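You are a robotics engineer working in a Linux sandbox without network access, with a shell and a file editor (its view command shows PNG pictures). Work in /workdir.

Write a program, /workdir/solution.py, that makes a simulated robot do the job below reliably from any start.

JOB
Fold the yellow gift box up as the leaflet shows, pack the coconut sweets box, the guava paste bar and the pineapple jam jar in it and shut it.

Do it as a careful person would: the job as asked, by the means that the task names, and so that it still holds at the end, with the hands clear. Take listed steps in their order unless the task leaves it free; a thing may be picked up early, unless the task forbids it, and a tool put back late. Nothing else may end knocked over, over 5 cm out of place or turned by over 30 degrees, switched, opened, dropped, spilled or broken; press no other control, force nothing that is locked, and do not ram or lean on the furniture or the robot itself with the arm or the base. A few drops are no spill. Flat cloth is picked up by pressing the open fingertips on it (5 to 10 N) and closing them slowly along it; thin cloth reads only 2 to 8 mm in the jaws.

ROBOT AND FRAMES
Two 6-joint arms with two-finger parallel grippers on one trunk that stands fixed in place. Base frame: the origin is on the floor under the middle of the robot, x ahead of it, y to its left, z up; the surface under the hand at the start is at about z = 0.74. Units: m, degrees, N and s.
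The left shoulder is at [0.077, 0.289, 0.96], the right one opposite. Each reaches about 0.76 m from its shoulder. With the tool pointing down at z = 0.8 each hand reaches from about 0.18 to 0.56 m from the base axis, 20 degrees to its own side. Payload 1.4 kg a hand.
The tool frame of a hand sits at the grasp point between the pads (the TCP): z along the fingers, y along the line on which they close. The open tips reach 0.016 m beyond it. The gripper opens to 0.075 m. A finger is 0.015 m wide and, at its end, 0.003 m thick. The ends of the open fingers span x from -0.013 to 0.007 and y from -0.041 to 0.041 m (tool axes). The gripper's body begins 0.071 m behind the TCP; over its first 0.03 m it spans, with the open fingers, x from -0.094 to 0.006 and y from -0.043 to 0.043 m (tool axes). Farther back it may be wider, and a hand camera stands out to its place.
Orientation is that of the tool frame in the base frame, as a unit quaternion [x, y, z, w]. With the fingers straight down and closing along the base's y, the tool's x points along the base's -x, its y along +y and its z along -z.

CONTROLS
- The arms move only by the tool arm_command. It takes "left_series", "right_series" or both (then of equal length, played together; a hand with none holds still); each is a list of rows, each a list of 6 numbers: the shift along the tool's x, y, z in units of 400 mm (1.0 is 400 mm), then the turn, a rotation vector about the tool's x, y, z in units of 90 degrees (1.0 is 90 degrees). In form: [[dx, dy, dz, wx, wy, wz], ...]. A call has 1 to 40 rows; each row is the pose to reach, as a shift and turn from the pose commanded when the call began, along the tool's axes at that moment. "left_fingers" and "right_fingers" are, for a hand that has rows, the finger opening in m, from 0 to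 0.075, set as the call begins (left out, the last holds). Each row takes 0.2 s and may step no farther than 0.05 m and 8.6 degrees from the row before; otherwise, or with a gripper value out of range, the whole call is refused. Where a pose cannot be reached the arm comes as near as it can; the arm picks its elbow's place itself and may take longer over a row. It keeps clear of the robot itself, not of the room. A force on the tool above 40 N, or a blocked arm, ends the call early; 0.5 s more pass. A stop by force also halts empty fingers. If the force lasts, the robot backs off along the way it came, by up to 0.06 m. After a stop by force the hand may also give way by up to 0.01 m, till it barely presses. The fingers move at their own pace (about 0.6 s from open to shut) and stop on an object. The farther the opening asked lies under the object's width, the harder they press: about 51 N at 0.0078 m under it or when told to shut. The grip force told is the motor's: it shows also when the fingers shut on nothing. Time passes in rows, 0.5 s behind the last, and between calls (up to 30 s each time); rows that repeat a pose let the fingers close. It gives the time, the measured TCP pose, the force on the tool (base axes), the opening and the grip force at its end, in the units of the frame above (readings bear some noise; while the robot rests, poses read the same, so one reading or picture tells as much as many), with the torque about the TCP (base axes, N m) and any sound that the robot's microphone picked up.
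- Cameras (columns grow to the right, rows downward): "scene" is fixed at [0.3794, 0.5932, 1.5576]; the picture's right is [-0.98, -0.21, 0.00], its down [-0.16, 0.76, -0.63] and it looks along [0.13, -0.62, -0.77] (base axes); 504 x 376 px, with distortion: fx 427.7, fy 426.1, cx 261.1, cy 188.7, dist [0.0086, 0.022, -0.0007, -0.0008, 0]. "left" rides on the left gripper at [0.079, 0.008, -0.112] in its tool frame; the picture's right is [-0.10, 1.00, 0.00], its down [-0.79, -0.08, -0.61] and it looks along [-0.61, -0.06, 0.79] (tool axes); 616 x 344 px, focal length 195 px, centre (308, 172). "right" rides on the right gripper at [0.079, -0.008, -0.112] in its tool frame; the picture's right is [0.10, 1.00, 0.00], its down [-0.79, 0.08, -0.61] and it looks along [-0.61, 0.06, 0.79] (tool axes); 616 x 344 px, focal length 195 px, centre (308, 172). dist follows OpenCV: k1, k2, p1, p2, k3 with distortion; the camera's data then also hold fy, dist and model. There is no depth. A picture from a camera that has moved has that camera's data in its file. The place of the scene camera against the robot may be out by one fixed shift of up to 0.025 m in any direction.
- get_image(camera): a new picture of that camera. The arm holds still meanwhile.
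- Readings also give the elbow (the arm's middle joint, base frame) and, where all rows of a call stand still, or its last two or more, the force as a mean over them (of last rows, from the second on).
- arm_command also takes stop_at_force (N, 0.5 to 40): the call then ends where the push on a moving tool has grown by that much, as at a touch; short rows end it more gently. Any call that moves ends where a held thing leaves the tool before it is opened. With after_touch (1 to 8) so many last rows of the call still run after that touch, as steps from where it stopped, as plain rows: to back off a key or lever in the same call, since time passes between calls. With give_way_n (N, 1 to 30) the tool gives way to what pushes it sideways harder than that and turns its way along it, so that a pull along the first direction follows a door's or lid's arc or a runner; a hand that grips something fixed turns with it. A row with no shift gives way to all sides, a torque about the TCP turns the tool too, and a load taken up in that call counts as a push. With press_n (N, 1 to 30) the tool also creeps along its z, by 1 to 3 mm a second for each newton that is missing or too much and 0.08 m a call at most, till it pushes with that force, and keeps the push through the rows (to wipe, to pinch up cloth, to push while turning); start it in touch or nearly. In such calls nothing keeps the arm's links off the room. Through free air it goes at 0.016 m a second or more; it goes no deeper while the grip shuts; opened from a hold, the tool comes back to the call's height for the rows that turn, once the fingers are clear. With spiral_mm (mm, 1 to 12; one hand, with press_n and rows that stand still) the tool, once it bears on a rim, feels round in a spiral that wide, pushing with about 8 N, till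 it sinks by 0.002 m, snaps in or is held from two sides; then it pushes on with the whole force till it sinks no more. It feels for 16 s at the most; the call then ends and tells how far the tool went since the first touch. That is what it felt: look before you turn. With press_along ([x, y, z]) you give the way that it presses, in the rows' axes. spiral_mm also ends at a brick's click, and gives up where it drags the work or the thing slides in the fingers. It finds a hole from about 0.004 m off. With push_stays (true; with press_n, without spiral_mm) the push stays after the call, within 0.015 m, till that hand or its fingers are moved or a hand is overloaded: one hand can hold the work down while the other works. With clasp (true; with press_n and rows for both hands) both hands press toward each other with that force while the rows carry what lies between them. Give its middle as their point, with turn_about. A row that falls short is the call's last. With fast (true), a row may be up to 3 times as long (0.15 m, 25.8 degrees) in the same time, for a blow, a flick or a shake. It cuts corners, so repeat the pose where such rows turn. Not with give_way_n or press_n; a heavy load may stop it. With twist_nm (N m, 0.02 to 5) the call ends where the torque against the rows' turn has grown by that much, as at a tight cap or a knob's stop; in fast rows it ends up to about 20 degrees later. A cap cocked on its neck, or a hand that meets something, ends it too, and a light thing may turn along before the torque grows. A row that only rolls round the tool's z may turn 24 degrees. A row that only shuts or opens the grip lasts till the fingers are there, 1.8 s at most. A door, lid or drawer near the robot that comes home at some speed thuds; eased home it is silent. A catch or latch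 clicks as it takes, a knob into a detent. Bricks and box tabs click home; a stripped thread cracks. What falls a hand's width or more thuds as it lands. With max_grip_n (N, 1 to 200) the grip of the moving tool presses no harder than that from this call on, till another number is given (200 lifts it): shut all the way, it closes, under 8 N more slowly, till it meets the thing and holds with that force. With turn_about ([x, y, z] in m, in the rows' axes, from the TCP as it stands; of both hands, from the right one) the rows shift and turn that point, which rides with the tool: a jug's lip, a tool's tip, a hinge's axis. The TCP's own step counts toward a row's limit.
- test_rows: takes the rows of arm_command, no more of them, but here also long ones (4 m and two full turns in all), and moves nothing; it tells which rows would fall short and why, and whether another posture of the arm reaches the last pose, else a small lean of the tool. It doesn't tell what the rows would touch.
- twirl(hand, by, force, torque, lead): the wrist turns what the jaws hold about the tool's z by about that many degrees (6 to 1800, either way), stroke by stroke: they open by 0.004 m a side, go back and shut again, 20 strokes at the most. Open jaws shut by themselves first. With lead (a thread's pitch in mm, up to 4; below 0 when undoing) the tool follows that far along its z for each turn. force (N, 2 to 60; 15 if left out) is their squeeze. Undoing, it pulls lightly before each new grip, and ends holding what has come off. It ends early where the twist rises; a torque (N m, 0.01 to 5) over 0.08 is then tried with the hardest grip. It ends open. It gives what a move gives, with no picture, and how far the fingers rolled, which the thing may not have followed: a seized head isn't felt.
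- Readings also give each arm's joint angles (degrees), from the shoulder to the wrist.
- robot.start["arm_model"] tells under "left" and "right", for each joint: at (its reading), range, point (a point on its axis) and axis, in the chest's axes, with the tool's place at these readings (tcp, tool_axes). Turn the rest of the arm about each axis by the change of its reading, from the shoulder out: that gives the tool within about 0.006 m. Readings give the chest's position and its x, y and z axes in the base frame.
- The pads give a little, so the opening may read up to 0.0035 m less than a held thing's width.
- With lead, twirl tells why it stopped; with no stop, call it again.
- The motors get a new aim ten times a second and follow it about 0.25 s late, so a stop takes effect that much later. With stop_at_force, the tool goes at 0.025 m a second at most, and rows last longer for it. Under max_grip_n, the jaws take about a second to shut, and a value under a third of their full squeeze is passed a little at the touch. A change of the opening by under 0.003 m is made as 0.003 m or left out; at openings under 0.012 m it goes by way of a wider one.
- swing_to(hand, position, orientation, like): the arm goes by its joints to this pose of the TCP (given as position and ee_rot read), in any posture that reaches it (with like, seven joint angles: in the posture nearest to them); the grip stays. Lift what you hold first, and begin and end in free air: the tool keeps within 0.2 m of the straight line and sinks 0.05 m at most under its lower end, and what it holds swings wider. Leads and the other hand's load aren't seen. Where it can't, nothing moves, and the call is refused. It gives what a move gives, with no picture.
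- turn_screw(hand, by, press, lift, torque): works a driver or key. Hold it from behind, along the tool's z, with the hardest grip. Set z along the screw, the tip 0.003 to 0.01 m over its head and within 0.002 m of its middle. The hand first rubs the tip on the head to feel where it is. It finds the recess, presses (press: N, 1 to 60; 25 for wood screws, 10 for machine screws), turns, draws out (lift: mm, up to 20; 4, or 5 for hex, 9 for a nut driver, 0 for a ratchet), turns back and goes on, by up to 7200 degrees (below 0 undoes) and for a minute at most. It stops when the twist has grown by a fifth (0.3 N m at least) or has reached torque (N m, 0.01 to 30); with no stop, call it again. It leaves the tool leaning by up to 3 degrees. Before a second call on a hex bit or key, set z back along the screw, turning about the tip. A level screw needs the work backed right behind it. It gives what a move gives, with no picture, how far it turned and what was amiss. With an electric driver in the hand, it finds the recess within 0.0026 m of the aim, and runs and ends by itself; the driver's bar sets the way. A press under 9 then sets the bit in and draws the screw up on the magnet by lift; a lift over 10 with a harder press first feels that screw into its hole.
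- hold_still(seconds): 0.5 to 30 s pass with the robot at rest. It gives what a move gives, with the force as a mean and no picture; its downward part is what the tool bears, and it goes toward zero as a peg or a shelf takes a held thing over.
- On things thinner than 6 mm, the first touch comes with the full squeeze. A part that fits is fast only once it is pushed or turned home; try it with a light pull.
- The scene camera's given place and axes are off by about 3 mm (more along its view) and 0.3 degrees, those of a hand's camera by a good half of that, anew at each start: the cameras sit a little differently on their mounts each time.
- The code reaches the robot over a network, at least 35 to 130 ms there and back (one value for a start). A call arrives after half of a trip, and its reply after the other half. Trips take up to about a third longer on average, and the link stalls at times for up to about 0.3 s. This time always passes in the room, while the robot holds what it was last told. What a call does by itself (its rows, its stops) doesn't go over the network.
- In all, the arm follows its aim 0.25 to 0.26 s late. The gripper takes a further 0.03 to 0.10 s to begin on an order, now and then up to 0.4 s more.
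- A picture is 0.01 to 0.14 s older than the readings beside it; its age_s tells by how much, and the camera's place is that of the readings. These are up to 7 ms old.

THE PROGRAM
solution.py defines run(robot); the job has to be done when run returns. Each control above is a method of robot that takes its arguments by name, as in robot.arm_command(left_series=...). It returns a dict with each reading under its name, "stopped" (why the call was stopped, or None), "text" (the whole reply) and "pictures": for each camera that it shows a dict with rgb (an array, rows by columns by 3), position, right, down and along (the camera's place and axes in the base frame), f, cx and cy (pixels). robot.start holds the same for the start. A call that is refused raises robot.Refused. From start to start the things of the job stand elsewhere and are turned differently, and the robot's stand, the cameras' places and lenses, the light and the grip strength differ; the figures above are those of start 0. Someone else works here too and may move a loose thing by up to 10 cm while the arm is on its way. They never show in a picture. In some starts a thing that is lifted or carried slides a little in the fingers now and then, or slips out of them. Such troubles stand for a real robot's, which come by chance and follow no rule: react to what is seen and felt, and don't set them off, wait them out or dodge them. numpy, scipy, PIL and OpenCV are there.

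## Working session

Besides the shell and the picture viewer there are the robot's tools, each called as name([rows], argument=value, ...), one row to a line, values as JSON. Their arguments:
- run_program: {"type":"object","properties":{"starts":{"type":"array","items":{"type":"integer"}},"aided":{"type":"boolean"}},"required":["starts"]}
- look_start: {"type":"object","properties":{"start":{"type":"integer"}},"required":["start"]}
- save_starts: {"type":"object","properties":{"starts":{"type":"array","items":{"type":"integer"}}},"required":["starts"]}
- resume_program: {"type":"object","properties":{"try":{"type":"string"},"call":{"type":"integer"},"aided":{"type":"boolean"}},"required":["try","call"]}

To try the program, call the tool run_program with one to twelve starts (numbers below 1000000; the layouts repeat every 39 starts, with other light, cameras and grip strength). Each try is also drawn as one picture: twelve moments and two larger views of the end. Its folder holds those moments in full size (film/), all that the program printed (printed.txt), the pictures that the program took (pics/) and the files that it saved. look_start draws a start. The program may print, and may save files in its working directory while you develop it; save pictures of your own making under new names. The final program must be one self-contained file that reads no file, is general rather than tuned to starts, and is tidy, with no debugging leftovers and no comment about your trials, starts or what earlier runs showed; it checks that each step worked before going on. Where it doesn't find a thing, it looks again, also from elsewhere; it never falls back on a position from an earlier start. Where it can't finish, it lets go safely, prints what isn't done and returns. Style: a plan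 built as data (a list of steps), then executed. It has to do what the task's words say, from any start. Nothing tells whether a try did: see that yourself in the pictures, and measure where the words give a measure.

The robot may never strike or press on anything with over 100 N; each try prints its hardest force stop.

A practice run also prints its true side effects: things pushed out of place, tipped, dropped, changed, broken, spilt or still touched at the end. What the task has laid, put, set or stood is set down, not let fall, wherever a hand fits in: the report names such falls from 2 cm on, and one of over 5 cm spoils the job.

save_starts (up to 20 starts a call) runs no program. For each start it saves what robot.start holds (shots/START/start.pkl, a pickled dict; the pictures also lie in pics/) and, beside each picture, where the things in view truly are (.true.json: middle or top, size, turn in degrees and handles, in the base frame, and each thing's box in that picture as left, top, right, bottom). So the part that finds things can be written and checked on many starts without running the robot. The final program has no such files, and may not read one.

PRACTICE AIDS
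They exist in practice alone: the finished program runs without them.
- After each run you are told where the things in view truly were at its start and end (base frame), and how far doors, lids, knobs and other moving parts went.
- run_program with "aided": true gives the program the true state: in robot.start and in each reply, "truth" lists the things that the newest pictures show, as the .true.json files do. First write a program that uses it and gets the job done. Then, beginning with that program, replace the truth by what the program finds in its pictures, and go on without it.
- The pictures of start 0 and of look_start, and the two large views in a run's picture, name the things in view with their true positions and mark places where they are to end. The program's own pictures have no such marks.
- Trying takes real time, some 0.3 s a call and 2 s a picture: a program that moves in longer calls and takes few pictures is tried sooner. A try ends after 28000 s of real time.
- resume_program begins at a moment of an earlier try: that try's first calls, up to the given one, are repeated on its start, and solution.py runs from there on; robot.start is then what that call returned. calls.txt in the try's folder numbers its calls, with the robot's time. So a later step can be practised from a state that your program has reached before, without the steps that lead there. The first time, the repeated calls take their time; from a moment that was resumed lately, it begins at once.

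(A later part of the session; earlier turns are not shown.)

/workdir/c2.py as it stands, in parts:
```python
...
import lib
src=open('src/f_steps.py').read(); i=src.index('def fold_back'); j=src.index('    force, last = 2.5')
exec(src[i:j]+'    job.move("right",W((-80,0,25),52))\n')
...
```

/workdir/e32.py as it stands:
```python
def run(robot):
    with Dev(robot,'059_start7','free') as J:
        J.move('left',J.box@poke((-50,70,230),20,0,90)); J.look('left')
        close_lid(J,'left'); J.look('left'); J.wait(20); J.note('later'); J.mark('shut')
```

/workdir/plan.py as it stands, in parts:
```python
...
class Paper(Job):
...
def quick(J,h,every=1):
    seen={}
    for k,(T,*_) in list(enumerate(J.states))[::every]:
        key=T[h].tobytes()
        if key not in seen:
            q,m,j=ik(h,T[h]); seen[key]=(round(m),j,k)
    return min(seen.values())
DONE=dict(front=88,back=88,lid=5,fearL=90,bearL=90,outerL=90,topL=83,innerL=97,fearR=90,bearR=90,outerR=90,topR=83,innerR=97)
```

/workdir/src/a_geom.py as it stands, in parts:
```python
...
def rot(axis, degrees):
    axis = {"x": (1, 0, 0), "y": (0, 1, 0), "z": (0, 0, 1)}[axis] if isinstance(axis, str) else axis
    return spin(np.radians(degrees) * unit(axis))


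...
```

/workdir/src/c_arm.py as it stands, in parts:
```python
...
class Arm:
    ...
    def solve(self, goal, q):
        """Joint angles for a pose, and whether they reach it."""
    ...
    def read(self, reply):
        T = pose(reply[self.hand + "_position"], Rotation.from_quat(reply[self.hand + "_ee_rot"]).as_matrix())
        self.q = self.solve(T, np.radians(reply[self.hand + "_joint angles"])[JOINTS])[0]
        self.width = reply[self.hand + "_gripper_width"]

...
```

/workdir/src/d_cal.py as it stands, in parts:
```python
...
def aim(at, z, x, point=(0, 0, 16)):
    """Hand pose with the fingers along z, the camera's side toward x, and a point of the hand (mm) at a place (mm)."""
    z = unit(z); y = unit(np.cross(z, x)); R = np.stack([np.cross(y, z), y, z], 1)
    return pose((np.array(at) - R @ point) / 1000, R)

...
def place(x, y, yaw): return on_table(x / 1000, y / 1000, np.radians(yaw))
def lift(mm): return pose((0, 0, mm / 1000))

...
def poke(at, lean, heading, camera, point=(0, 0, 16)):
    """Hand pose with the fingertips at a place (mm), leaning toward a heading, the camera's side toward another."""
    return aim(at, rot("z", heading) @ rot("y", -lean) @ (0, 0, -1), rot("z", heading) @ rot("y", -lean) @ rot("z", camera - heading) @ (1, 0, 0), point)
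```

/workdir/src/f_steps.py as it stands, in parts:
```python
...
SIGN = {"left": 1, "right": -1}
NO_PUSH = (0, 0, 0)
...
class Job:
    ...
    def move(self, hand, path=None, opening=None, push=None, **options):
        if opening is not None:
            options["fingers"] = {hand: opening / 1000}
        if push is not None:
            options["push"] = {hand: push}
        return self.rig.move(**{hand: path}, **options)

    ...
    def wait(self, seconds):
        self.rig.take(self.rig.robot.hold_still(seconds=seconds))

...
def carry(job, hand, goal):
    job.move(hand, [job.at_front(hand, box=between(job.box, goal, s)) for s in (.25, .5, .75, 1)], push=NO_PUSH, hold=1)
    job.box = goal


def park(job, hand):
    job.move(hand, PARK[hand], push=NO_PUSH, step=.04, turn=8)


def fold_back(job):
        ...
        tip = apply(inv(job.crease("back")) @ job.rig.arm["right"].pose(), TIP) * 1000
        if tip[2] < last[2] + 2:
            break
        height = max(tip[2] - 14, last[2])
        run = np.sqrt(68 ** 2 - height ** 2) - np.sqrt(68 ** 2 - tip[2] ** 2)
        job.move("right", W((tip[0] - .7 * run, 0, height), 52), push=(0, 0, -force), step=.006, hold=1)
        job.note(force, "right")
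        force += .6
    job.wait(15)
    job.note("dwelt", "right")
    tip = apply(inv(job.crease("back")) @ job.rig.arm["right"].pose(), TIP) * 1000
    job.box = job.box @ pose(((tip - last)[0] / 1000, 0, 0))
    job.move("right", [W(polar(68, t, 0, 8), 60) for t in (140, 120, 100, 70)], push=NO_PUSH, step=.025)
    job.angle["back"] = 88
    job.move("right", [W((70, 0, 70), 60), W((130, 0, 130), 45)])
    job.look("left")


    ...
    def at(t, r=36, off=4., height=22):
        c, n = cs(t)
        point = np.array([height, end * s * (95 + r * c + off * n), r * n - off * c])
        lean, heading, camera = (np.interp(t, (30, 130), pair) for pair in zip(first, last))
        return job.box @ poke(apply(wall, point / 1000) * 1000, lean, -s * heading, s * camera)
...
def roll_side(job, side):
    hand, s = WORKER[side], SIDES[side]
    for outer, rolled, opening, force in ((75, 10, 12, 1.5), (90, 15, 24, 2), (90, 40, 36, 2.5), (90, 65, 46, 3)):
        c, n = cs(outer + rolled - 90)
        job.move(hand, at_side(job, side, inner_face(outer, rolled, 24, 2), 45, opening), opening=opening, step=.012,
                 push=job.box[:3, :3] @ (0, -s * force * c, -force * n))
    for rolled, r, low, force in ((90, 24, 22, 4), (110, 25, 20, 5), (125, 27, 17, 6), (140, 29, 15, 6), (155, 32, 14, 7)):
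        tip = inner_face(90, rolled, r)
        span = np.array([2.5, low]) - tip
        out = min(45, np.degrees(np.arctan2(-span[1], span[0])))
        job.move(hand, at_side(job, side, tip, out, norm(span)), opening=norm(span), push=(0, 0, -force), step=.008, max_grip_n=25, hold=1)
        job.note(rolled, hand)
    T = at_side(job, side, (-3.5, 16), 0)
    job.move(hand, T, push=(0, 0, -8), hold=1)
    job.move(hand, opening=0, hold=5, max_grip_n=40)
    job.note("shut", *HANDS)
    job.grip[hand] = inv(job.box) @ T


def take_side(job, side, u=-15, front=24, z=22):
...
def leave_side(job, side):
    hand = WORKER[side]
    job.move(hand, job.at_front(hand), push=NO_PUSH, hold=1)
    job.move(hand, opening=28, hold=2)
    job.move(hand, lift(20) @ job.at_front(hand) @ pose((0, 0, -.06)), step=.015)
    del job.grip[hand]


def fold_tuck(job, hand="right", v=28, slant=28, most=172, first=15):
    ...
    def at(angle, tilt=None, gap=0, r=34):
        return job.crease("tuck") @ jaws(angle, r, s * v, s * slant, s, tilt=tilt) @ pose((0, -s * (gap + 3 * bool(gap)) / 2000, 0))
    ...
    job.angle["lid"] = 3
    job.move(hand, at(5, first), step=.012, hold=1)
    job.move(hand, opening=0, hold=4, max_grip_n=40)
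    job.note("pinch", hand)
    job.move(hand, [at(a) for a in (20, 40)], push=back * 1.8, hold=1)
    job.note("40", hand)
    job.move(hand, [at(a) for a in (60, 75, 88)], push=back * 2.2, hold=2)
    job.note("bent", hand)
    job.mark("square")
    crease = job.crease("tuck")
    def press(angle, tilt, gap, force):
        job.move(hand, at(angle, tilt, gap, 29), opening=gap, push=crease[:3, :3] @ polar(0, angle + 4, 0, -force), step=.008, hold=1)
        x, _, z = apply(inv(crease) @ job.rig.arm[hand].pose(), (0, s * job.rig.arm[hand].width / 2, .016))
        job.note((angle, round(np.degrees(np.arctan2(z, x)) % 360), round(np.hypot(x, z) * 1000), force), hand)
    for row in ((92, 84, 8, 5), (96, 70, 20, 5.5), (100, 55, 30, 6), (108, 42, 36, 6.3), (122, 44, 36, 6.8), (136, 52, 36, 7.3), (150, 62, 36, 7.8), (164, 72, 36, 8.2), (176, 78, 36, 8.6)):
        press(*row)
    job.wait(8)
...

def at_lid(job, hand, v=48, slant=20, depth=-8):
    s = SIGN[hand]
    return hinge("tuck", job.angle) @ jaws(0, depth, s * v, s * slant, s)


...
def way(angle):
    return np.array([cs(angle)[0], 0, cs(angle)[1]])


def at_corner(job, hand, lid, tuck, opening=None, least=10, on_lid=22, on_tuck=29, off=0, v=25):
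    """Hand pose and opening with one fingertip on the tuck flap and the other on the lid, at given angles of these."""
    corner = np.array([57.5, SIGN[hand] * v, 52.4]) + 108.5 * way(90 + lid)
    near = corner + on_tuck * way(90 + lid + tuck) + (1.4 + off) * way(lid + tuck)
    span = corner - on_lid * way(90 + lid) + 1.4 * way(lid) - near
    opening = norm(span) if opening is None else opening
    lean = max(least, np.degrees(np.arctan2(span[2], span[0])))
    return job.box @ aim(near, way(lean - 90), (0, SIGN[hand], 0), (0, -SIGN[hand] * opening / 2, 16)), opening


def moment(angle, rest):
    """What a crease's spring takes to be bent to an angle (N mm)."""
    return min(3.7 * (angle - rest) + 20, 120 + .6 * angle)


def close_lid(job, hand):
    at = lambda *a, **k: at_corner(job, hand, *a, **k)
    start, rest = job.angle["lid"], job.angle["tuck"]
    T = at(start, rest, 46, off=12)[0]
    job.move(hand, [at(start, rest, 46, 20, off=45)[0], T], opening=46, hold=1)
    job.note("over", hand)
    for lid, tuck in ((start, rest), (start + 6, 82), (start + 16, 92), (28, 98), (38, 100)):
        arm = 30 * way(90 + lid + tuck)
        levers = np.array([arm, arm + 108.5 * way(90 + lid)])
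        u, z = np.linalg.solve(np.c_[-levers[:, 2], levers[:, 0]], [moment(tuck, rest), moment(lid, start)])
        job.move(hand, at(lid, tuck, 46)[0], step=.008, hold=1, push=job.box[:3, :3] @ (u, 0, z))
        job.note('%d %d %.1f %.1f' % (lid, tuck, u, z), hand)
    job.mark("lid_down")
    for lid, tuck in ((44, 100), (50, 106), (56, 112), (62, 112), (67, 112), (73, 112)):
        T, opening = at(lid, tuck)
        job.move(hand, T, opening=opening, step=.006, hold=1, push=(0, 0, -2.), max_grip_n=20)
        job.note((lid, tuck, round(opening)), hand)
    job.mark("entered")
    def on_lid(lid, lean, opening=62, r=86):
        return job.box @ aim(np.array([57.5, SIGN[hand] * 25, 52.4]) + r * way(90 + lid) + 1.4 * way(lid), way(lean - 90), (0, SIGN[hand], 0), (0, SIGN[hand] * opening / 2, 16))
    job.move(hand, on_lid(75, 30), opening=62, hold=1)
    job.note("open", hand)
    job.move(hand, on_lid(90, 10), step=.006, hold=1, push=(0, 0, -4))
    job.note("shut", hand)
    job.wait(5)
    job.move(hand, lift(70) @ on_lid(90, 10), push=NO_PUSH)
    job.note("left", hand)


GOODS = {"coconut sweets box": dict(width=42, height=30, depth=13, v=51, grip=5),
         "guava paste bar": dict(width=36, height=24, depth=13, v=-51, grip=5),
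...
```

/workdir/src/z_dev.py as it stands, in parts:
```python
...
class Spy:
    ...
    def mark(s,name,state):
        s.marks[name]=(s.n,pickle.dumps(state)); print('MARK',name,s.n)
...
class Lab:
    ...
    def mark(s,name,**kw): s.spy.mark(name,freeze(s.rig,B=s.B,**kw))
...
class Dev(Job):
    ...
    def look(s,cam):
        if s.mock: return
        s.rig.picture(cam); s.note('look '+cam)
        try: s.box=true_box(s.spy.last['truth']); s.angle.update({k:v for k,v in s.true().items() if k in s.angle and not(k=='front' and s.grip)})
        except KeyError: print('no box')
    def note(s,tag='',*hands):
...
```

View /workdir/v/a.png

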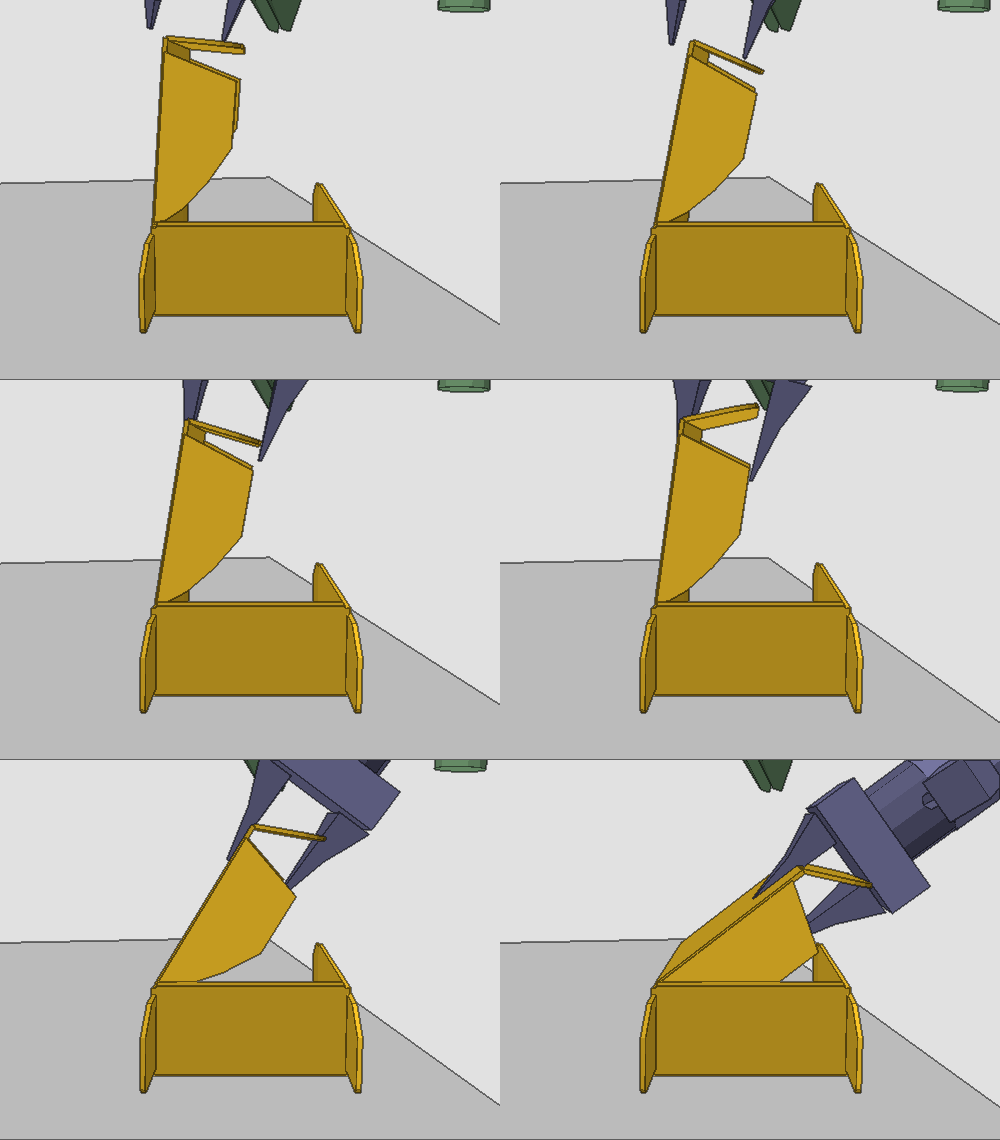

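```bash
cd /workdir; python3 - <<'P'
s=open('src/f_steps.py').read()
s=s.replace("((start, rest), (start + 6, 82), (start + 16, 92), (28, 98), (38, 100))","((start, rest), (start + 8, 77), (start + 20, 80), (31, 82), (42, 84))")
s=s.replace("on_tuck=29, off=0, v=25","on_tuck=27, off=0, v=25").replace("arm = 30 * way","arm = 27 * way")
s=s.replace("((44, 100), (50, 106), (56, 112), (62, 112), (67, 112), (73, 112))","((46, 86), (50, 98), (55, 110), (61, 112), (67, 112), (73, 112))")
s=s.replace("step=.006, hold=1, push=(0, 0, -2.), max_grip_n=20)","step=.006, hold=1, push=job.box[:3, :3] @ (1.3, 0, -3), max_grip_n=20)")
open('src/f_steps.py','w').write(s)
P
./t e32.py
```

```text
resume 059_start7 303
dry ok
```

resume_program(try="059_start7", call=303, aided=true)

```text
start 7: the program ran to its end; ended at 683 s after 21 calls; force stops 0; side effects: sweets box lid is still touched; picture: runs/063_start7/film.png
truly, at the start (base frame, m): yellow gift box middle [0.481, 0.098, 0.741], turned -84.0 degrees; coconut sweets box middle [0.59, -0.188, 0.765], turned -86.0 degrees; yellow gift box inside top [0.485, 0.099, 0.743], turned -84.0 degrees; guava paste bar middle [0.505, -0.188, 0.762], turned -86.0 degrees; pineapple jam jar middle [0.423, -0.189, 0.769], turned -89.0 degrees; yellow gift box front wall middle [0.399, 0.09, 0.741], turned to 0.0 degrees (shut 90.0, open 0.0); yellow gift box left front ear middle [0.389, 0.209, 0.741], turned to -0.0 degrees (shut 90.0, open 0.0); yellow gift box right front ear middle [0.412, -0.029, 0.741], turned to -0.0 degrees (shut 90.0, open 0.0); yellow gift box left outer wall middle [0.469, 0.222, 0.741], turned to -0.0 degrees (shut 90.0, open 0.0); yellow gift box left wall top middle [0.466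, 0.25, 0.741], turned to 0.0 degrees (shut 90.0, open 0.0); sweets board middle [0.505, -0.188, 0.745], turned -89.0 degrees; yellow gift box left inner wall middle [0.463, 0.278, 0.741], turned to 0.0 degrees (shut 90.0, open 0.0); yellow gift box right inner wall middle [0.498, -0.082, 0.741], turned to 0.0 degrees (shut 90.0, open 0.0); yellow gift box right outer wall middle [0.493, -0.025, 0.741], turned to -0.0 degrees (shut 90.0, open 0.0); yellow gift box right wall top middle [0.496, -0.054, 0.741], turned to 0.0 degrees (shut 90.0, open 0.0); yellow gift box back wall middle [0.563, 0.106, 0.741], turned to -0.0 degrees (shut 90.0, open 0.0)
truly, at the end (base frame, m): yellow gift box middle [0.404, 0.129, 0.741], turned -98.0 degrees; coconut sweets box middle [0.407, 0.176, 0.758], turned 167.0 degrees; yellow gift box inside top [0.408, 0.129, 0.743], turned -98.0 degrees; guava paste bar middle [0.388, 0.077, 0.755], turned 172.0 degrees; pineapple jam jar middle [0.399, 0.126, 0.762], turned 172.0 degrees; yellow gift box tuck flap middle [0.37, 0.134, 0.872], turned to 68.6 degrees (shut 90.0, open 0.0); yellow gift box lid middle [0.425, 0.126, 0.836], turned to 37.0 degrees (shut 90.0, open 0.0); yellow gift box left lid wing middle [0.423, 0.216, 0.825], turned to 85.9 degrees (shut 90.0, open 0.0); yellow gift box left wall top middle [0.418, 0.224, 0.793], turned to 83.8 degrees (shut 90.0, open 0.0); yellow gift box front wall middle [0.348, 0.138, 0.767], turned to 89.7 degrees (shut 90.0, open 0.0); yellow gift box right lid wing middle [0.397, 0.042, 0.825], turned to 88.4 degrees (shut 90.0, open 0.0); yellow gift box left inner wall middle [0.417, 0.22, 0.768], turned to 95.4 degrees (shut 90.0, open 0.0); yellow gift box left outer wall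 middle [0.418, 0.227, 0.767], turned to 89.5 degrees (shut 90.0, open 0.0); yellow gift box back wall middle [0.459, 0.121, 0.767], turned to 91.4 degrees (shut 90.0, open 0.0); yellow gift box right wall top middle [0.39, 0.035, 0.793], turned to 80.8 degrees (shut 90.0, open 0.0); yellow gift box right inner wall middle [0.39, 0.039, 0.769], turned to 98.3 degrees (shut 90.0, open 0.0)
truly, parts that move: yellow gift box front wall turns from 90 (shut) to 0 (open) degrees: 0 at the start, 0 to 89.7 on the way, 89.7 at the end; yellow gift box left front ear turns from 90 (shut) to 0 (open) degrees: -0 at the start, -0 to 89.5 on the way, 89.5 at the end; yellow gift box right front ear turns from 90 (shut) to 0 (open) degrees: -0 at the start, -0 to -0 on the way, -0 at the end; yellow gift box left outer wall turns from 90 (shut) to 0 (open) degrees: -0 at the start, -0 to 89.5 on the way, 89.5 at the end; yellow gift box left wall top turns from 90 (shut) to 0 (open) degrees: 0 at the start, 0 to 83.8 on the way, 83.8 at the end; yellow gift box left inner wall turns from 90 (shut) to 0 (open) degrees: 0 at the start, 0 to 95.5 on the way, 95.4 at the end; yellow gift box right inner wall turns from 90 (shut) to 0 (open) degrees: 0 at the start, 0 to 98.4 on the way, 98.3 at the end; yellow gift box right outer wall turns from 90 (shut) to 0 (open) degrees: -0 at the start, -0 to 89.5 on the way, 89.5 at the end

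307 -1 69 -0.0 -0.8 l(54,26,175)e(-4,1,-2)w46 box+0,+0,+0 front=90 back=89 tuck=78 outerL=90 topL=84 innerL=96 wingL=86 topR=81 innerR=98 wingR=88
308 6 77 0.2 -1.9 l(40,25,166)e(-1,0,-2)w46 box+0,+0,+0 front=90 back=90 lid=6 tuck=86 outerL=90 topL=84 innerL=96 wingL=86 topR=81 innerR=98 wingR=88
309 18 80 0.4 -2.2 l(24,25,158)e(6,0,2)w46 box+0,+0,+0 front=90 back=92 lid=13 tuck=90 outerL=90 topL=84 innerL=96 wingL=86 topR=81 innerR=98 wingR=88
310 31 82 0.7 -2.4 l(8,23,145)e(9,-2,5)w46 box+0,+0,+0 front=90 back=92 lid=13 tuck=97 outerL=90 topL=84 innerL=96 wingL=86 topR=81 innerR=98 wingR=88
311 42 84 1.4 -2.5 l(5,23,134)e(20,-2,12)w46 box+0,+0,+0 front=90 back=92 lid=16 tuck=99 outerL=90 topL=84 innerL=96 wingL=86 topR=81 innerR=98 wingR=88
MARK lid_down 311
312 (46, 86, 38) l(5,23,133)e(28,-2,19)w45 box+0,+0,+0 front=90 back=92 lid=16 tuck=101 outerL=90 topL=84 innerL=96 wingL=86 topR=81 innerR=98 wingR=88
313 (50, 98, 34) l(0,23,129)e(24,-2,24)w45 box+0,+0,+0 front=90 back=92 lid=20 tuck=102 outerL=90 topL=84 innerL=96 wingL=86 topR=81 innerR=98 wingR=88
314 (55, 110, 31) l(-11,22,118)e(15,-3,22)w45 box+0,+0,+0 front=90 back=92 lid=30 tuck=103 outerL=90 topL=84 innerL=96 wingL=86 topR=81 innerR=98 wingR=88
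315 (61, 112, 30) l(-16,22,106)e(14,-3,19)w44 box+0,+0,+0 front=90 back=92 lid=37 tuck=109 outerL=90 topL=84 innerL=96 wingL=86 topR=81 innerR=98 wingR=88
316 (67, 112, 30) l(-19,22,95)e(14,-3,17)w43 box+0,+0,+0 front=90 back=91 lid=44 tuck=114 outerL=90 topL=84 innerL=96 wingL=86 topR=81 innerR=98 wingR=88
317 (73, 112, 30) l(-23,22,85)e(12,-3,17)w42 box+0,+0,+0 front=90 back=91 lid=50 tuck=115 outerL=90 topL=84 innerL=96 wingL=87 topR=81 innerR=98 wingR=88
MARK entered 317
318 open l(-37,20,70)e(15,-5,10)w62 box+0,+0,+0 front=90 back=92 lid=60 tuck=69 outerL=90 topL=84 innerL=96 wingL=88 topR=81 innerR=98 wingR=88
319 shut l(-14,19,79)e(45,-6,31)w65 box+24,-5,+1 front=90 back=90 lid=56 tuck=62 outerL=90 topL=84 innerL=96 wingL=88 topR=81 innerR=98 wingR=88
  ! 321 stopped in row 3 (left hand): the held thing left the tool; the commanded pose is now the  []
322 left l(-55,24,122)e(0,0,0)w62 box-19,+5,+2 front=90 back=92 lid=37 tuck=69 outerL=90 topL=84 innerL=95 wingL=86 topR=81 innerR=98 wingR=88
323 look left box-20,+5,+2 front=90 back=92 lid=37 tuck=69 outerL=90 topL=84 innerL=95 wingL=86 outerR=90 topR=81 wingR=88
324 later box+0,+0,+0 front=90 back=91 lid=37 tuck=69 outerL=90 topL=84 innerL=95 wingL=86 outerR=90 topR=81 wingR=88
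MARK shut 324
```

```bash
cd /workdir; cat e30.py; python3 - <<'P'
import pickle
for r in ('056_start7','057_start7','058_start7'):
    print(r,{k:v[0] for k,v in pickle.load(open(f'runs/{r}/marks.pkl','rb')).items()})
P
grep -h "" runs/057_start7/printed.txt | sed 's/front=[0-9]* //; s/outer.*//' | head -12
python3 - <<'P'
s=open('src/f_steps.py').read()
a=s.index('    job.mark("square")'); b=s.index('def at_lid')
s=s[:a]+'''    job.wait(15)
    job.move(hand, [at(a) for a in (70, 55)], push=NO_PUSH, hold=1)
    job.move(hand, opening=26, hold=2)
    job.move(hand, at(55, r=75), step=.015)
    job.angle["tuck"] = 54
    job.note("rest")


'''+s[b:]
s=s.replace("on_tuck=27, off=0, v=25","on_tuck=23, off=0, v=25").replace("arm = 27 * way","arm = 23 * way")
s=s.replace("((start, rest), (start + 8, 77), (start + 20, 80), (31, 82), (42, 84))","((start, rest), (start + 8, 68), (start + 20, 74), (31, 78), (42, 82))")
s=s.replace("return min(3.7 * (angle - rest) + 20, 120 + .6 * angle)","return min((3.7 if rest > 20 else 8) * (angle - rest) + 20, 130 + .5 * angle)")
s=s.replace(", 46",", 40").replace("opening=46","opening=40").replace("(90, 65, 40, 3)","(90, 65, 46, 3)")
open('src/f_steps.py','w').write(s)
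P
grep -n ", 40" src/f_steps.py
cat > e33.py <<'E'
def run(robot):
    with Dev(robot,'056_start7','held') as J:
        fold_tuck(J); park(J,'right'); leave_side(J,'L')
        J.move('left',J.box@poke((-50,70,230),20,0,90)); J.look('left'); J.mark('free')
        close_lid(J,'left'); J.look('left'); J.wait(20); J.note('later'); J.mark('shut')
E
./t e33.py
```

```text
def run(robot):
    with Dev(robot,'056_start7','held') as J:
        fold_tuck(J); J.look('right'); J.mark('tuck')
056_start7 {'held': 281, 'tuck': 298}
057_start7 {'square': 287, 'tuck': 298}
058_start7 {'square': 287, 'tuck': 300}
285 pinch r(40,-31,186)e(-2,-3,-5)w2 box+0,+0,+0 back=90 lid=5 tuck=13 
286 40 r(24,-33,180)e(-2,-5,-3)w2 box+0,+0,+0 back=90 lid=10 tuck=32 
287 bent r(20,-31,161)e(3,-3,1)w2 box+0,+1,+0 back=90 lid=8 tuck=85 
MARK square 287
288 (86, 31, 5.5) r(17,-28,156)e(-4,0,9)w9 box+0,+1,+0 back=90 lid=8 tuck=85 
289 (90, 28, 6.5) r(19,-28,154)e(-1,0,6)w9 box+0,+1,+0 back=90 lid=7 tuck=89 
290 (98, 28, 7.5) r(20,-29,150)e(-1,-1,3)w9 box+0,+1,+0 back=90 lid=7 tuck=100 
291 (101, 23, 7.8) r(25,-28,148)e(3,0,7)w13 box+0,+1,+0 back=89 lid=5 tuck=109 
292 (113, 23, 8.8) r(27,-30,142)e(5,-2,4)w17 box+0,+1,+0 back=89 lid=6 tuck=118 
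293 (163, 63, 9.100000000000001) r(31,-48,89)e(7,-20,-41)w20 box+0,+1,+0 back=89 lid=4 tuck=70 
294 (229, 29, 9.400000000000002) r(67,-47,132)e(24,-19,12)w24 box+0,+1,+0 back=88 lid=-9 tuck=69 
297 rest box+0,+1,+0 back=89 tuck=69 
95:    job.move("right", [W(polar(173, t), 65) for t in (85, 70, 55)] + [W(polar(190, 40), 65), W(polar(170, 22), 72), W(polar(68, 38, 0, 10), 70)], step=.02)
168:    job.move(hand, [at(0, 40, 28), at(0, 39, 10)] + [at(t) for t in range(10, 161, 15)], step=.012, hold=1)
213:    for outer, rolled, opening, force in ((75, 10, 12, 1.5), (90, 15, 24, 2), (90, 40, 36, 2.5), (90, 65, 46, 3)):
259:    job.move(hand, [at(a) for a in (20, 40)], push=back * 1.8, hold=1)
343:    T = at(start, rest, 40, off=12)[0]
344:    job.move(hand, [at(start, rest, 40, 20, off=45)[0], T], opening=40, hold=1)
350:        job.move(hand, at(lid, tuck, 40)[0], step=.008, hold=1, push=job.box[:3, :3] @ (u, 0, z))
resume 056_start7 281
dry ok
```

resume_program(try="056_start7", call=281, aided=true)

```text
start 7: the program ran to its end; ended at 680 s after 34 calls; force stops 0; side effects: none; picture: runs/064_start7/film.png
truly, at the start (base frame, m): yellow gift box middle [0.481, 0.098, 0.741], turned -84.0 degrees; coconut sweets box middle [0.59, -0.188, 0.765], turned -86.0 degrees; yellow gift box inside top [0.485, 0.099, 0.743], turned -84.0 degrees; guava paste bar middle [0.505, -0.188, 0.762], turned -86.0 degrees; pineapple jam jar middle [0.423, -0.189, 0.769], turned -89.0 degrees; yellow gift box front wall middle [0.399, 0.09, 0.741], turned to 0.0 degrees (shut 90.0, open 0.0); yellow gift box left front ear middle [0.389, 0.209, 0.741], turned to -0.0 degrees (shut 90.0, open 0.0); yellow gift box right front ear middle [0.412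, -0.029, 0.741], turned to -0.0 degrees (shut 90.0, open 0.0); yellow gift box left outer wall middle [0.469, 0.222, 0.741], turned to -0.0 degrees (shut 90.0, open 0.0); yellow gift box left wall top middle [0.466, 0.25, 0.741], turned to 0.0 degrees (shut 90.0, open 0.0); sweets board middle [0.505, -0.188, 0.745], turned -89.0 degrees; yellow gift box left inner wall middle [0.463, 0.278, 0.741], turned to 0.0 degrees (shut 90.0, open 0.0); yellow gift box right inner wall middle [0.498, -0.082, 0.741], turned to 0.0 degrees (shut 90.0, open 0.0); yellow gift box right outer wall middle [0.493, -0.025, 0.741], turned to -0.0 degrees (shut 90.0, open 0.0); yellow gift box right wall top middle [0.496, -0.054, 0.741], turned to 0.0 degrees (shut 90.0, open 0.0); yellow gift box back wall middle [0.563, 0.106, 0.741], turned to -0.0 degrees (shut 90.0, open 0.0)
truly, at the end (base frame, m): yellow gift box middle [0.444, 0.117, 0.741], turned -102.0 degrees; coconut sweets box middle [0.449, 0.164, 0.758], turned 164.0 degrees; guava paste bar middle [0.423, 0.066, 0.755], turned 168.0 degrees; pineapple jam jar middle [0.436, 0.114, 0.762], turned 168.0 degrees; yellow gift box tuck flap middle [0.391, 0.129, 0.854], turned to 44.0 degrees (shut 90.0, open 0.0); yellow gift box lid middle [0.455, 0.115, 0.825], turned to 52.4 degrees (shut 90.0, open 0.0); yellow gift box front wall middle [0.389, 0.129, 0.767], turned to 90.1 degrees (shut 90.0, open 0.0); yellow gift box left lid wing middle [0.462, 0.203, 0.811], turned to 87.4 degrees (shut 90.0, open 0.0); yellow gift box left wall top middle [0.465, 0.21, 0.793], turned to 83.7 degrees (shut 90.0, open 0.0); yellow gift box left inner wall middle [0.464, 0.207, 0.768], turned to 95.5 degrees (shut 90.0, open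 0.0); yellow gift box right lid wing middle [0.425, 0.032, 0.811], turned to 88.5 degrees (shut 90.0, open 0.0); yellow gift box left outer wall middle [0.466, 0.214, 0.767], turned to 89.5 degrees (shut 90.0, open 0.0); yellow gift box right wall top middle [0.424, 0.024, 0.793], turned to 80.7 degrees (shut 90.0, open 0.0); yellow gift box back wall middle [0.499, 0.105, 0.767], turned to 91.4 degrees (shut 90.0, open 0.0); yellow gift box right inner wall middle [0.425, 0.028, 0.769], turned to 98.4 degrees (shut 90.0, open 0.0); yellow gift box right outer wall middle [0.423, 0.021, 0.767], turned to 89.5 degrees (shut 90.0, open 0.0)
truly, parts that move: yellow gift box front wall turns from 90 (shut) to 0 (open) degrees: 0 at the start, 0 to 90.1 on the way, 90.1 at the end; yellow gift box left front ear turns from 90 (shut) to 0 (open) degrees: -0 at the start, -0 to 89.5 on the way, 89.5 at the end; yellow gift box right front ear turns from 90 (shut) to 0 (open) degrees: -0 at the start, -0 to -0 on the way, -0 at the end; yellow gift box left outer wall turns from 90 (shut) to 0 (open) degrees: -0 at the start, -0 to 89.8 on the way, 89.5 at the end; yellow gift box left wall top turns from 90 (shut) to 0 (open) degrees: 0 at the start, 0 to 83.8 on the way, 83.7 at the end; yellow gift box left inner wall turns from 90 (shut) to 0 (open) degrees: 0 at the start, 0 to 96.7 on the way, 95.5 at the end; yellow gift box right inner wall turns from 90 (shut) to 0 (open) degrees: 0 at the start, 0 to 98.5 on the way, 98.4 at the end; yellow gift box right outer wall turns from 90 (shut) to 0 (open) degrees: -0 at the start, -0 to 89.5 on the way, 89.5 at the end
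 lid=6 tuck=50 outerL=90 topL=84 innerL=96 wingL=86 topR=81 innerR=98 wingR=88
299 5 49 0.1 -1.1 l(47,27,177)e(-1,2,-1)w40 box+0,+0,+0 front=90 back=90 lid=7 tuck=53 outerL=90 topL=84 innerL=96 wingL=86 topR=81 innerR=98 wingR=88
300 13 68 1.0 -4.0 l(28,25,166)e(-1,0,0)w40 box+0,+0,+0 front=90 back=91 lid=15 tuck=66 outerL=90 topL=84 innerL=96 wingL=86 topR=81 innerR=98 wingR=88
301 25 74 1.9 -4.5 l(10,25,154)e(3,0,3)w40 box+0,+0,+0 front=90 back=92 lid=24 tuck=74 outerL=90 topL=84 innerL=96 wingL=86 topR=81 innerR=98 wingR=88
302 31 78 2.7 -4.8 l(-1,25,144)e(-1,0,1)w40 box+0,+0,+0 front=90 back=92 lid=31 tuck=76 outerL=90 topL=84 innerL=96 wingL=86 topR=81 innerR=98 wingR=88
303 42 82 4.0 -4.6 l(-5,23,129)e(10,-2,4)w40 box+12,-4,-1 front=90 back=92 lid=43 tuck=70 outerL=90 topL=84 innerL=96 wingL=86 topR=81 innerR=98 wingR=88
MARK lid_down 303
304 (46, 86, 35) l(-16,23,116)e(5,-2,-1)w34 box+15,-6,-2 front=90 back=92 lid=52 tuck=60 outerL=90 topL=84 innerL=96 wingL=87 topR=81 innerR=98 wingR=88
305 (50, 98, 32) l(-21,23,108)e(3,-2,1)w32 box+16,-6,-2 front=90 back=92 lid=56 tuck=60 outerL=90 topL=84 innerL=96 wingL=88 topR=81 innerR=98 wingR=88
306 (55, 110, 28) l(-31,24,94)e(-5,-1,-4)w29 box+18,-6,-3 front=90 back=92 lid=63 tuck=57 outerL=90 topL=84 innerL=96 wingL=88 topR=81 innerR=98 wingR=88
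307 (61, 112, 27) l(-35,24,84)e(-6,-1,-5)w29 box+18,-6,-3 front=90 back=92 lid=68 tuck=56 outerL=90 topL=84 innerL=96 wingL=88 topR=81 innerR=98 wingR=88
308 (67, 112, 27) l(-39,24,76)e(-6,-1,-4)w28 box+18,-6,-3 front=90 back=92 lid=73 tuck=56 outerL=90 topL=84 innerL=96 wingL=88 topR=81 innerR=98 wingR=88
309 (73, 112, 27) l(-42,24,61)e(-7,-1,-9)w28 box+18,-6,-3 front=90 back=92 lid=80 tuck=52 outerL=90 topL=84 innerL=96 wingL=88 topR=81 innerR=98 wingR=88
MARK entered 309
310 open l(-46,22,62)e(6,-3,2)w63 box+19,-7,-2 front=90 back=92 lid=74 tuck=50 outerL=90 topL=84 innerL=96 wingL=88 topR=81 innerR=98 wingR=88
311 shut l(-54,23,51)e(5,-2,2)w62 box+19,-7,-2 front=90 back=92 lid=86 tuck=44 outerL=90 topL=84 innerL=96 wingL=89 topR=81 innerR=98 wingR=89
313 left l(-54,21,120)e(5,-4,2)w62 box+18,-7,-2 front=90 back=91 lid=52 tuck=44 outerL=90 topL=84 innerL=96 wingL=87 topR=81 innerR=98 wingR=88
314 look left box+18,-7,-2 front=90 back=91 lid=52 tuck=44 outerL=90 topL=84 innerL=96 wingL=87 outerR=90 topR=81 innerR=98 wingR=88
315 later box+0,+0,+0 front=90 back=91 lid=52 tuck=44 outerL=90 topL=84 innerL=96 wingL=87 outerR=90 topR=81 innerR=98 wingR=88
MARK shut 315
```

```bash
cd /workdir; ./pr "" 40 | sed 's/wing[LR]=[0-9]*//g'
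```

```text
285 pinch r(40,-30,189)e(-3,-2,-5)w2 box+0,+0,+0 back=90 lid=5 tuck=13  
286 40 r(22,-33,182)e(-2,-5,-3)w2 box+0,+0,+0 back=90 lid=10 tuck=32  
287 bent r(18,-31,161)e(4,-3,2)w2 box+0,+1,+0 back=90 lid=7 tuck=85  
291 rest box+0,+2,+0 back=90 lid=6 tuck=50  
297 look left box-1,+2,+0 back=90 lid=6 tuck=50  
MARK free 297
298 over l(53,25,185)e(-2,0,-3)w40 box+0,+0,+0 back=90 lid=6 tuck=50  
299 5 49 0.1 -1.1 l(47,27,177)e(-1,2,-1)w40 box+0,+0,+0 back=90 lid=7 tuck=53  
300 13 68 1.0 -4.0 l(28,25,166)e(-1,0,0)w40 box+0,+0,+0 back=91 lid=15 tuck=66  
301 25 74 1.9 -4.5 l(10,25,154)e(3,0,3)w40 box+0,+0,+0 back=92 lid=24 tuck=74  
302 31 78 2.7 -4.8 l(-1,25,144)e(-1,0,1)w40 box+0,+0,+0 back=92 lid=31 tuck=76  
303 42 82 4.0 -4.6 l(-5,23,129)e(10,-2,4)w40 box+12,-4,-1 back=92 lid=43 tuck=70  
MARK lid_down 303
304 (46, 86, 35) l(-16,23,116)e(5,-2,-1)w34 box+15,-6,-2 back=92 lid=52 tuck=60  
305 (50, 98, 32) l(-21,23,108)e(3,-2,1)w32 box+16,-6,-2 back=92 lid=56 tuck=60  
306 (55, 110, 28) l(-31,24,94)e(-5,-1,-4)w29 box+18,-6,-3 back=92 lid=63 tuck=57  
307 (61, 112, 27) l(-35,24,84)e(-6,-1,-5)w29 box+18,-6,-3 back=92 lid=68 tuck=56  
308 (67, 112, 27) l(-39,24,76)e(-6,-1,-4)w28 box+18,-6,-3 back=92 lid=73 tuck=56  
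309 (73, 112, 27) l(-42,24,61)e(-7,-1,-9)w28 box+18,-6,-3 back=92 lid=80 tuck=52  
MARK entered 309
310 open l(-46,22,62)e(6,-3,2)w63 box+19,-7,-2 back=92 lid=74 tuck=50  
311 shut l(-54,23,51)e(5,-2,2)w62 box+19,-7,-2 back=92 lid=86 tuck=44  
313 left l(-54,21,120)e(5,-4,2)w62 box+18,-7,-2 back=91 lid=52 tuck=44  
314 look left box+18,-7,-2 back=91 lid=52 tuck=44  
315 later box+0,+0,+0 back=91 lid=52 tuck=44  
MARK shut 315
```

```bash
cd /workdir
python3 - <<'P'
s=open('src/f_steps.py').read()
a=s.index('def at_corner'); b=s.index('GOODS = {')
s=s[:a]+'''def at_corner(job, hand, lid, tuck, wider=0, lean=None, on_lid=26, on_tuck=29, off=0, v=10, held=-1):
    """Hand pose and opening with one fingertip on the tuck flap and the other on the lid, at given angles of these."""
    s = SIGN[hand]
    corner = np.array([57.5, s * v, 53.4]) + 108.5 * way(90 + lid)
    near = corner + on_tuck * way(90 + lid + tuck) + (1.4 + off) * way(lid + tuck)
    far = corner - on_lid * way(90 + lid) + 1.4 * way(lid)
    span = far - near
    opening = norm(span) + wider
    lean = np.degrees(np.arctan2(span[2], span[0])) if lean is None else lean
    fingers = rot(way(lean), -s * np.interp(lean, (-24, 30), (job.slant, 0))) @ way(lean - 90)
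    return job.box @ aim(near if held < 0 else far, fingers, (0, s, 0), (0, held * s * opening / 2, 16)), opening


def moment(angle, rest):
    """What a crease's spring takes to be bent to an angle (N mm)."""
    return min((3.7 if rest > 20 else 8) * (angle - rest) + 20, 130 + .5 * angle)


def close_lid(job, hand):
    at = lambda *a, **k: at_corner(job, hand, *a, **k)
    start, rest = job.angle["lid"], job.angle["tuck"]
    turn = job.box[:3, :3]
    wide = lambda lid, tuck, lean=-24, **k: at(lid, tuck, 44 - at(lid, tuck)[1], lean, **k)[0]
    job.move(hand, [wide(start, rest, -5, off=40), wide(start, rest, off=12)], opening=44, hold=1)
    job.note("over", hand)
    for lid, tuck in ((start, rest), (start + 3, 70), (start + 5, 88), (start + 5, 103)):
        arm = 29 * way(90 + lid + tuck)
        levers = np.array([arm, arm + 108.5 * way(90 + lid)])
        u, z = np.linalg.solve(np.c_[-levers[:, 2], levers[:, 0]], [moment(tuck, rest), moment(lid, start)])
        job.move(hand, wide(lid, tuck), step=.008, hold=1, push=turn @ (u, 0, z))
        job.note('%d %d %.1f %.1f' % (lid, tuck, u, z), hand)
    job.mark("pressed")
    for lid, tuck, along in ((start + 5, 110, 5), (start + 7, 125, 4.5), (28, 125, 3.5), (42, 125, 2.5), (54, 125, 2), (64, 125, 1.5), (73, 125, 1.5)):
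        T, opening = at(lid, tuck)
        job.move(hand, T, opening=opening, step=.008, hold=1, push=turn @ (-along * way(90 + lid) - moment(lid, start) / 100 * way(lid)), max_grip_n=30)
        job.note((int(lid), tuck, round(opening)), hand)
    job.mark("entered")
    for lid, tuck, wider, lean, force in ((75, 112, 0, None, 2), (77, 100, 3, None, 2.3), (80, 97, 16, 30, 2.6), (91, 90, 16, 12, 4)):
        T, opening = at(lid, tuck, wider, lean, held=1)
        job.move(hand, T, opening=opening, step=.006, hold=1, push=(0, 0, -force))
        job.note((lid, tuck, round(opening)), hand)
    job.wait(5)
    job.move(hand, lift(70) @ T, push=NO_PUSH)
    job.note("left", hand)


'''+s[b:]
open('src/f_steps.py','w').write(s)
P
./mk e33.py; cat lib.py | head -40; cat > d3.py <<'E'
from plan import *
Paper.mark=lambda *a:None
for x,y in ((400,120),(420,170),(430,120),(400,60)):
  for yaw in (10,25,40):
    out=[]
    for slant in (0,15,28):
        J=Paper(place(x,y,yaw),{**DONE,'tuck':50,'wingL':86,'wingR':86}); J.slant=slant
        close_lid(J,'left'); out.append(quick(J,'left'))
    print(x,y,yaw,out)
E
python3 d3.py
```

```text
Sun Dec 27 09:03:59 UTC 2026
import glob,sys,os,json
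exec(''.join(open(f).read() for f in sorted(glob.glob('/workdir/src/*.py'))))
def start(s): return pickle.load(open(f'/workdir/shots/{s}/start.pkl','rb'))
def log(run): return pickle.load(open(glob.glob(f'/workdir/runs/{run}*/log.pkl')[0],'rb'))
400 120 10 [(-99, 0, 0), (-99, 0, 1), (-8, 4, 1)]
400 120 25 [(-99, 0, 0), (-7, 4, 1), (11, 4, 1)]
400 120 40 [(-20, 4, 1), (8, 4, 1), (21, 4, 0)]
420 170 10 [(-99, 0, 0), (-99, 0, 0), (-99, 0, 1)]
420 170 25 [(-99, 0, 0), (-18, 4, 1), (2, 4, 1)]
420 170 40 [(-99, 0, 1), (1, 4, 1), (17, 4, 0)]
430 120 10 [(-99, 0, 0), (-99, 0, 0), (-99, 0, 0)]
430 120 25 [(-99, 0, 0), (-99, 0, 0), (3, 4, 1)]
430 120 40 [(-99, 0, 0), (0, 4, 1), (16, 4, 0)]
400 60 10 [(-99, 0, 0), (-99, 0, 0), (-9, 4, 1)]
400 60 25 [(-99, 0, 0), (-11, 4, 1), (11, 4, 0)]
400 60 40 [(-99, 0, 0), (6, 4, 0), (20, 4, 0)]
```

```bash
cd /workdir; cat > d3.py <<'E'
from plan import *
Paper.mark=lambda *a:None
for x,y in ((400,120),(415,90),(430,120),(400,60)):
  for yaw in (40,50,60,70):
    out=[]
    for slant in (0,10,20):
        J=Paper(place(x,y,yaw),{**DONE,'tuck':50,'wingL':86,'wingR':86}); J.slant=slant
        close_lid(J,'left'); out.append(quick(J,'left'))
    J=Paper(place(x,y,yaw),DONE); take_side(J,'L',-12,45,34); leave_side(J,'L')
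    print(x,y,yaw,out,'carry',quick(J,'left'))
E
python3 d3.py
```

```text
400 120 40 [(-20, 4, 1), (1, 4, 1), (13, 4, 0)] carry (26, 6, 4)
400 120 50 [(-7, 4, 1), (8, 4, 0), (18, 4, 0)] carry (8, 6, 4)
400 120 60 [(2, 4, 0), (12, 4, 0), (13, 4, 12)] carry (-6, 6, 4)
400 120 70 [(-3, 4, 12), (-3, 4, 12), (-3, 4, 12)] carry (-17, 6, 4)
415 90 40 [(-99, 0, 0), (-4, 4, 1), (10, 4, 0)] carry (24, 6, 4)
415 90 50 [(-17, 4, 1), (3, 4, 0), (15, 4, 0)] carry (7, 6, 4)
415 90 60 [(-4, 4, 0), (2, 4, 12), (2, 4, 12)] carry (-7, 6, 4)
415 90 70 [(-99, 0, 12), (-99, 0, 12), (-99, 0, 12)] carry (-18, 6, 4)
430 120 40 [(-99, 0, 0), (-11, 4, 1), (7, 4, 0)] carry (32, 6, 4)
430 120 50 [(-99, 0, 0), (1, 4, 0), (13, 4, 0)] carry (14, 6, 4)
430 120 60 [(-7, 4, 0), (6, 4, 0), (11, 4, 12)] carry (-1, 6, 4)
430 120 70 [(-9, 4, 12), (-9, 4, 12), (-9, 4, 12)] carry (-13, 6, 4)
400 60 40 [(-99, 0, 0), (-1, 4, 0), (12, 4, 0)] carry (16, 6, 4)
400 60 50 [(-11, 4, 0), (5, 4, 0), (12, 4, 12)] carry (1, 6, 4)
400 60 60 [(-10, 4, 12), (-10, 4, 12), (-10, 4, 12)] carry (-12, 6, 4)
400 60 70 [(-99, 0, 11), (-99, 0, 11), (-99, 0, 11)] carry (-22, 6, 4)
```

```bash
cd /workdir; cat > e33.py <<'E'
def run(robot):
    with Dev(robot,'056_start7','held') as J:
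        J.slant=22
        fold_tuck(J); park(J,'right'); J.mark('tuck'); carry(J,'left',place(415,125,45)); leave_side(J,'L')
        J.move('left',J.box@poke((-50,50,230),20,-45,45)); J.look('left'); J.mark('free')
        close_lid(J,'left'); J.look('left'); J.wait(20); J.note('later'); J.mark('shut')
E
./t e33.py
```

```text
resume 056_start7 281
dry ok
```

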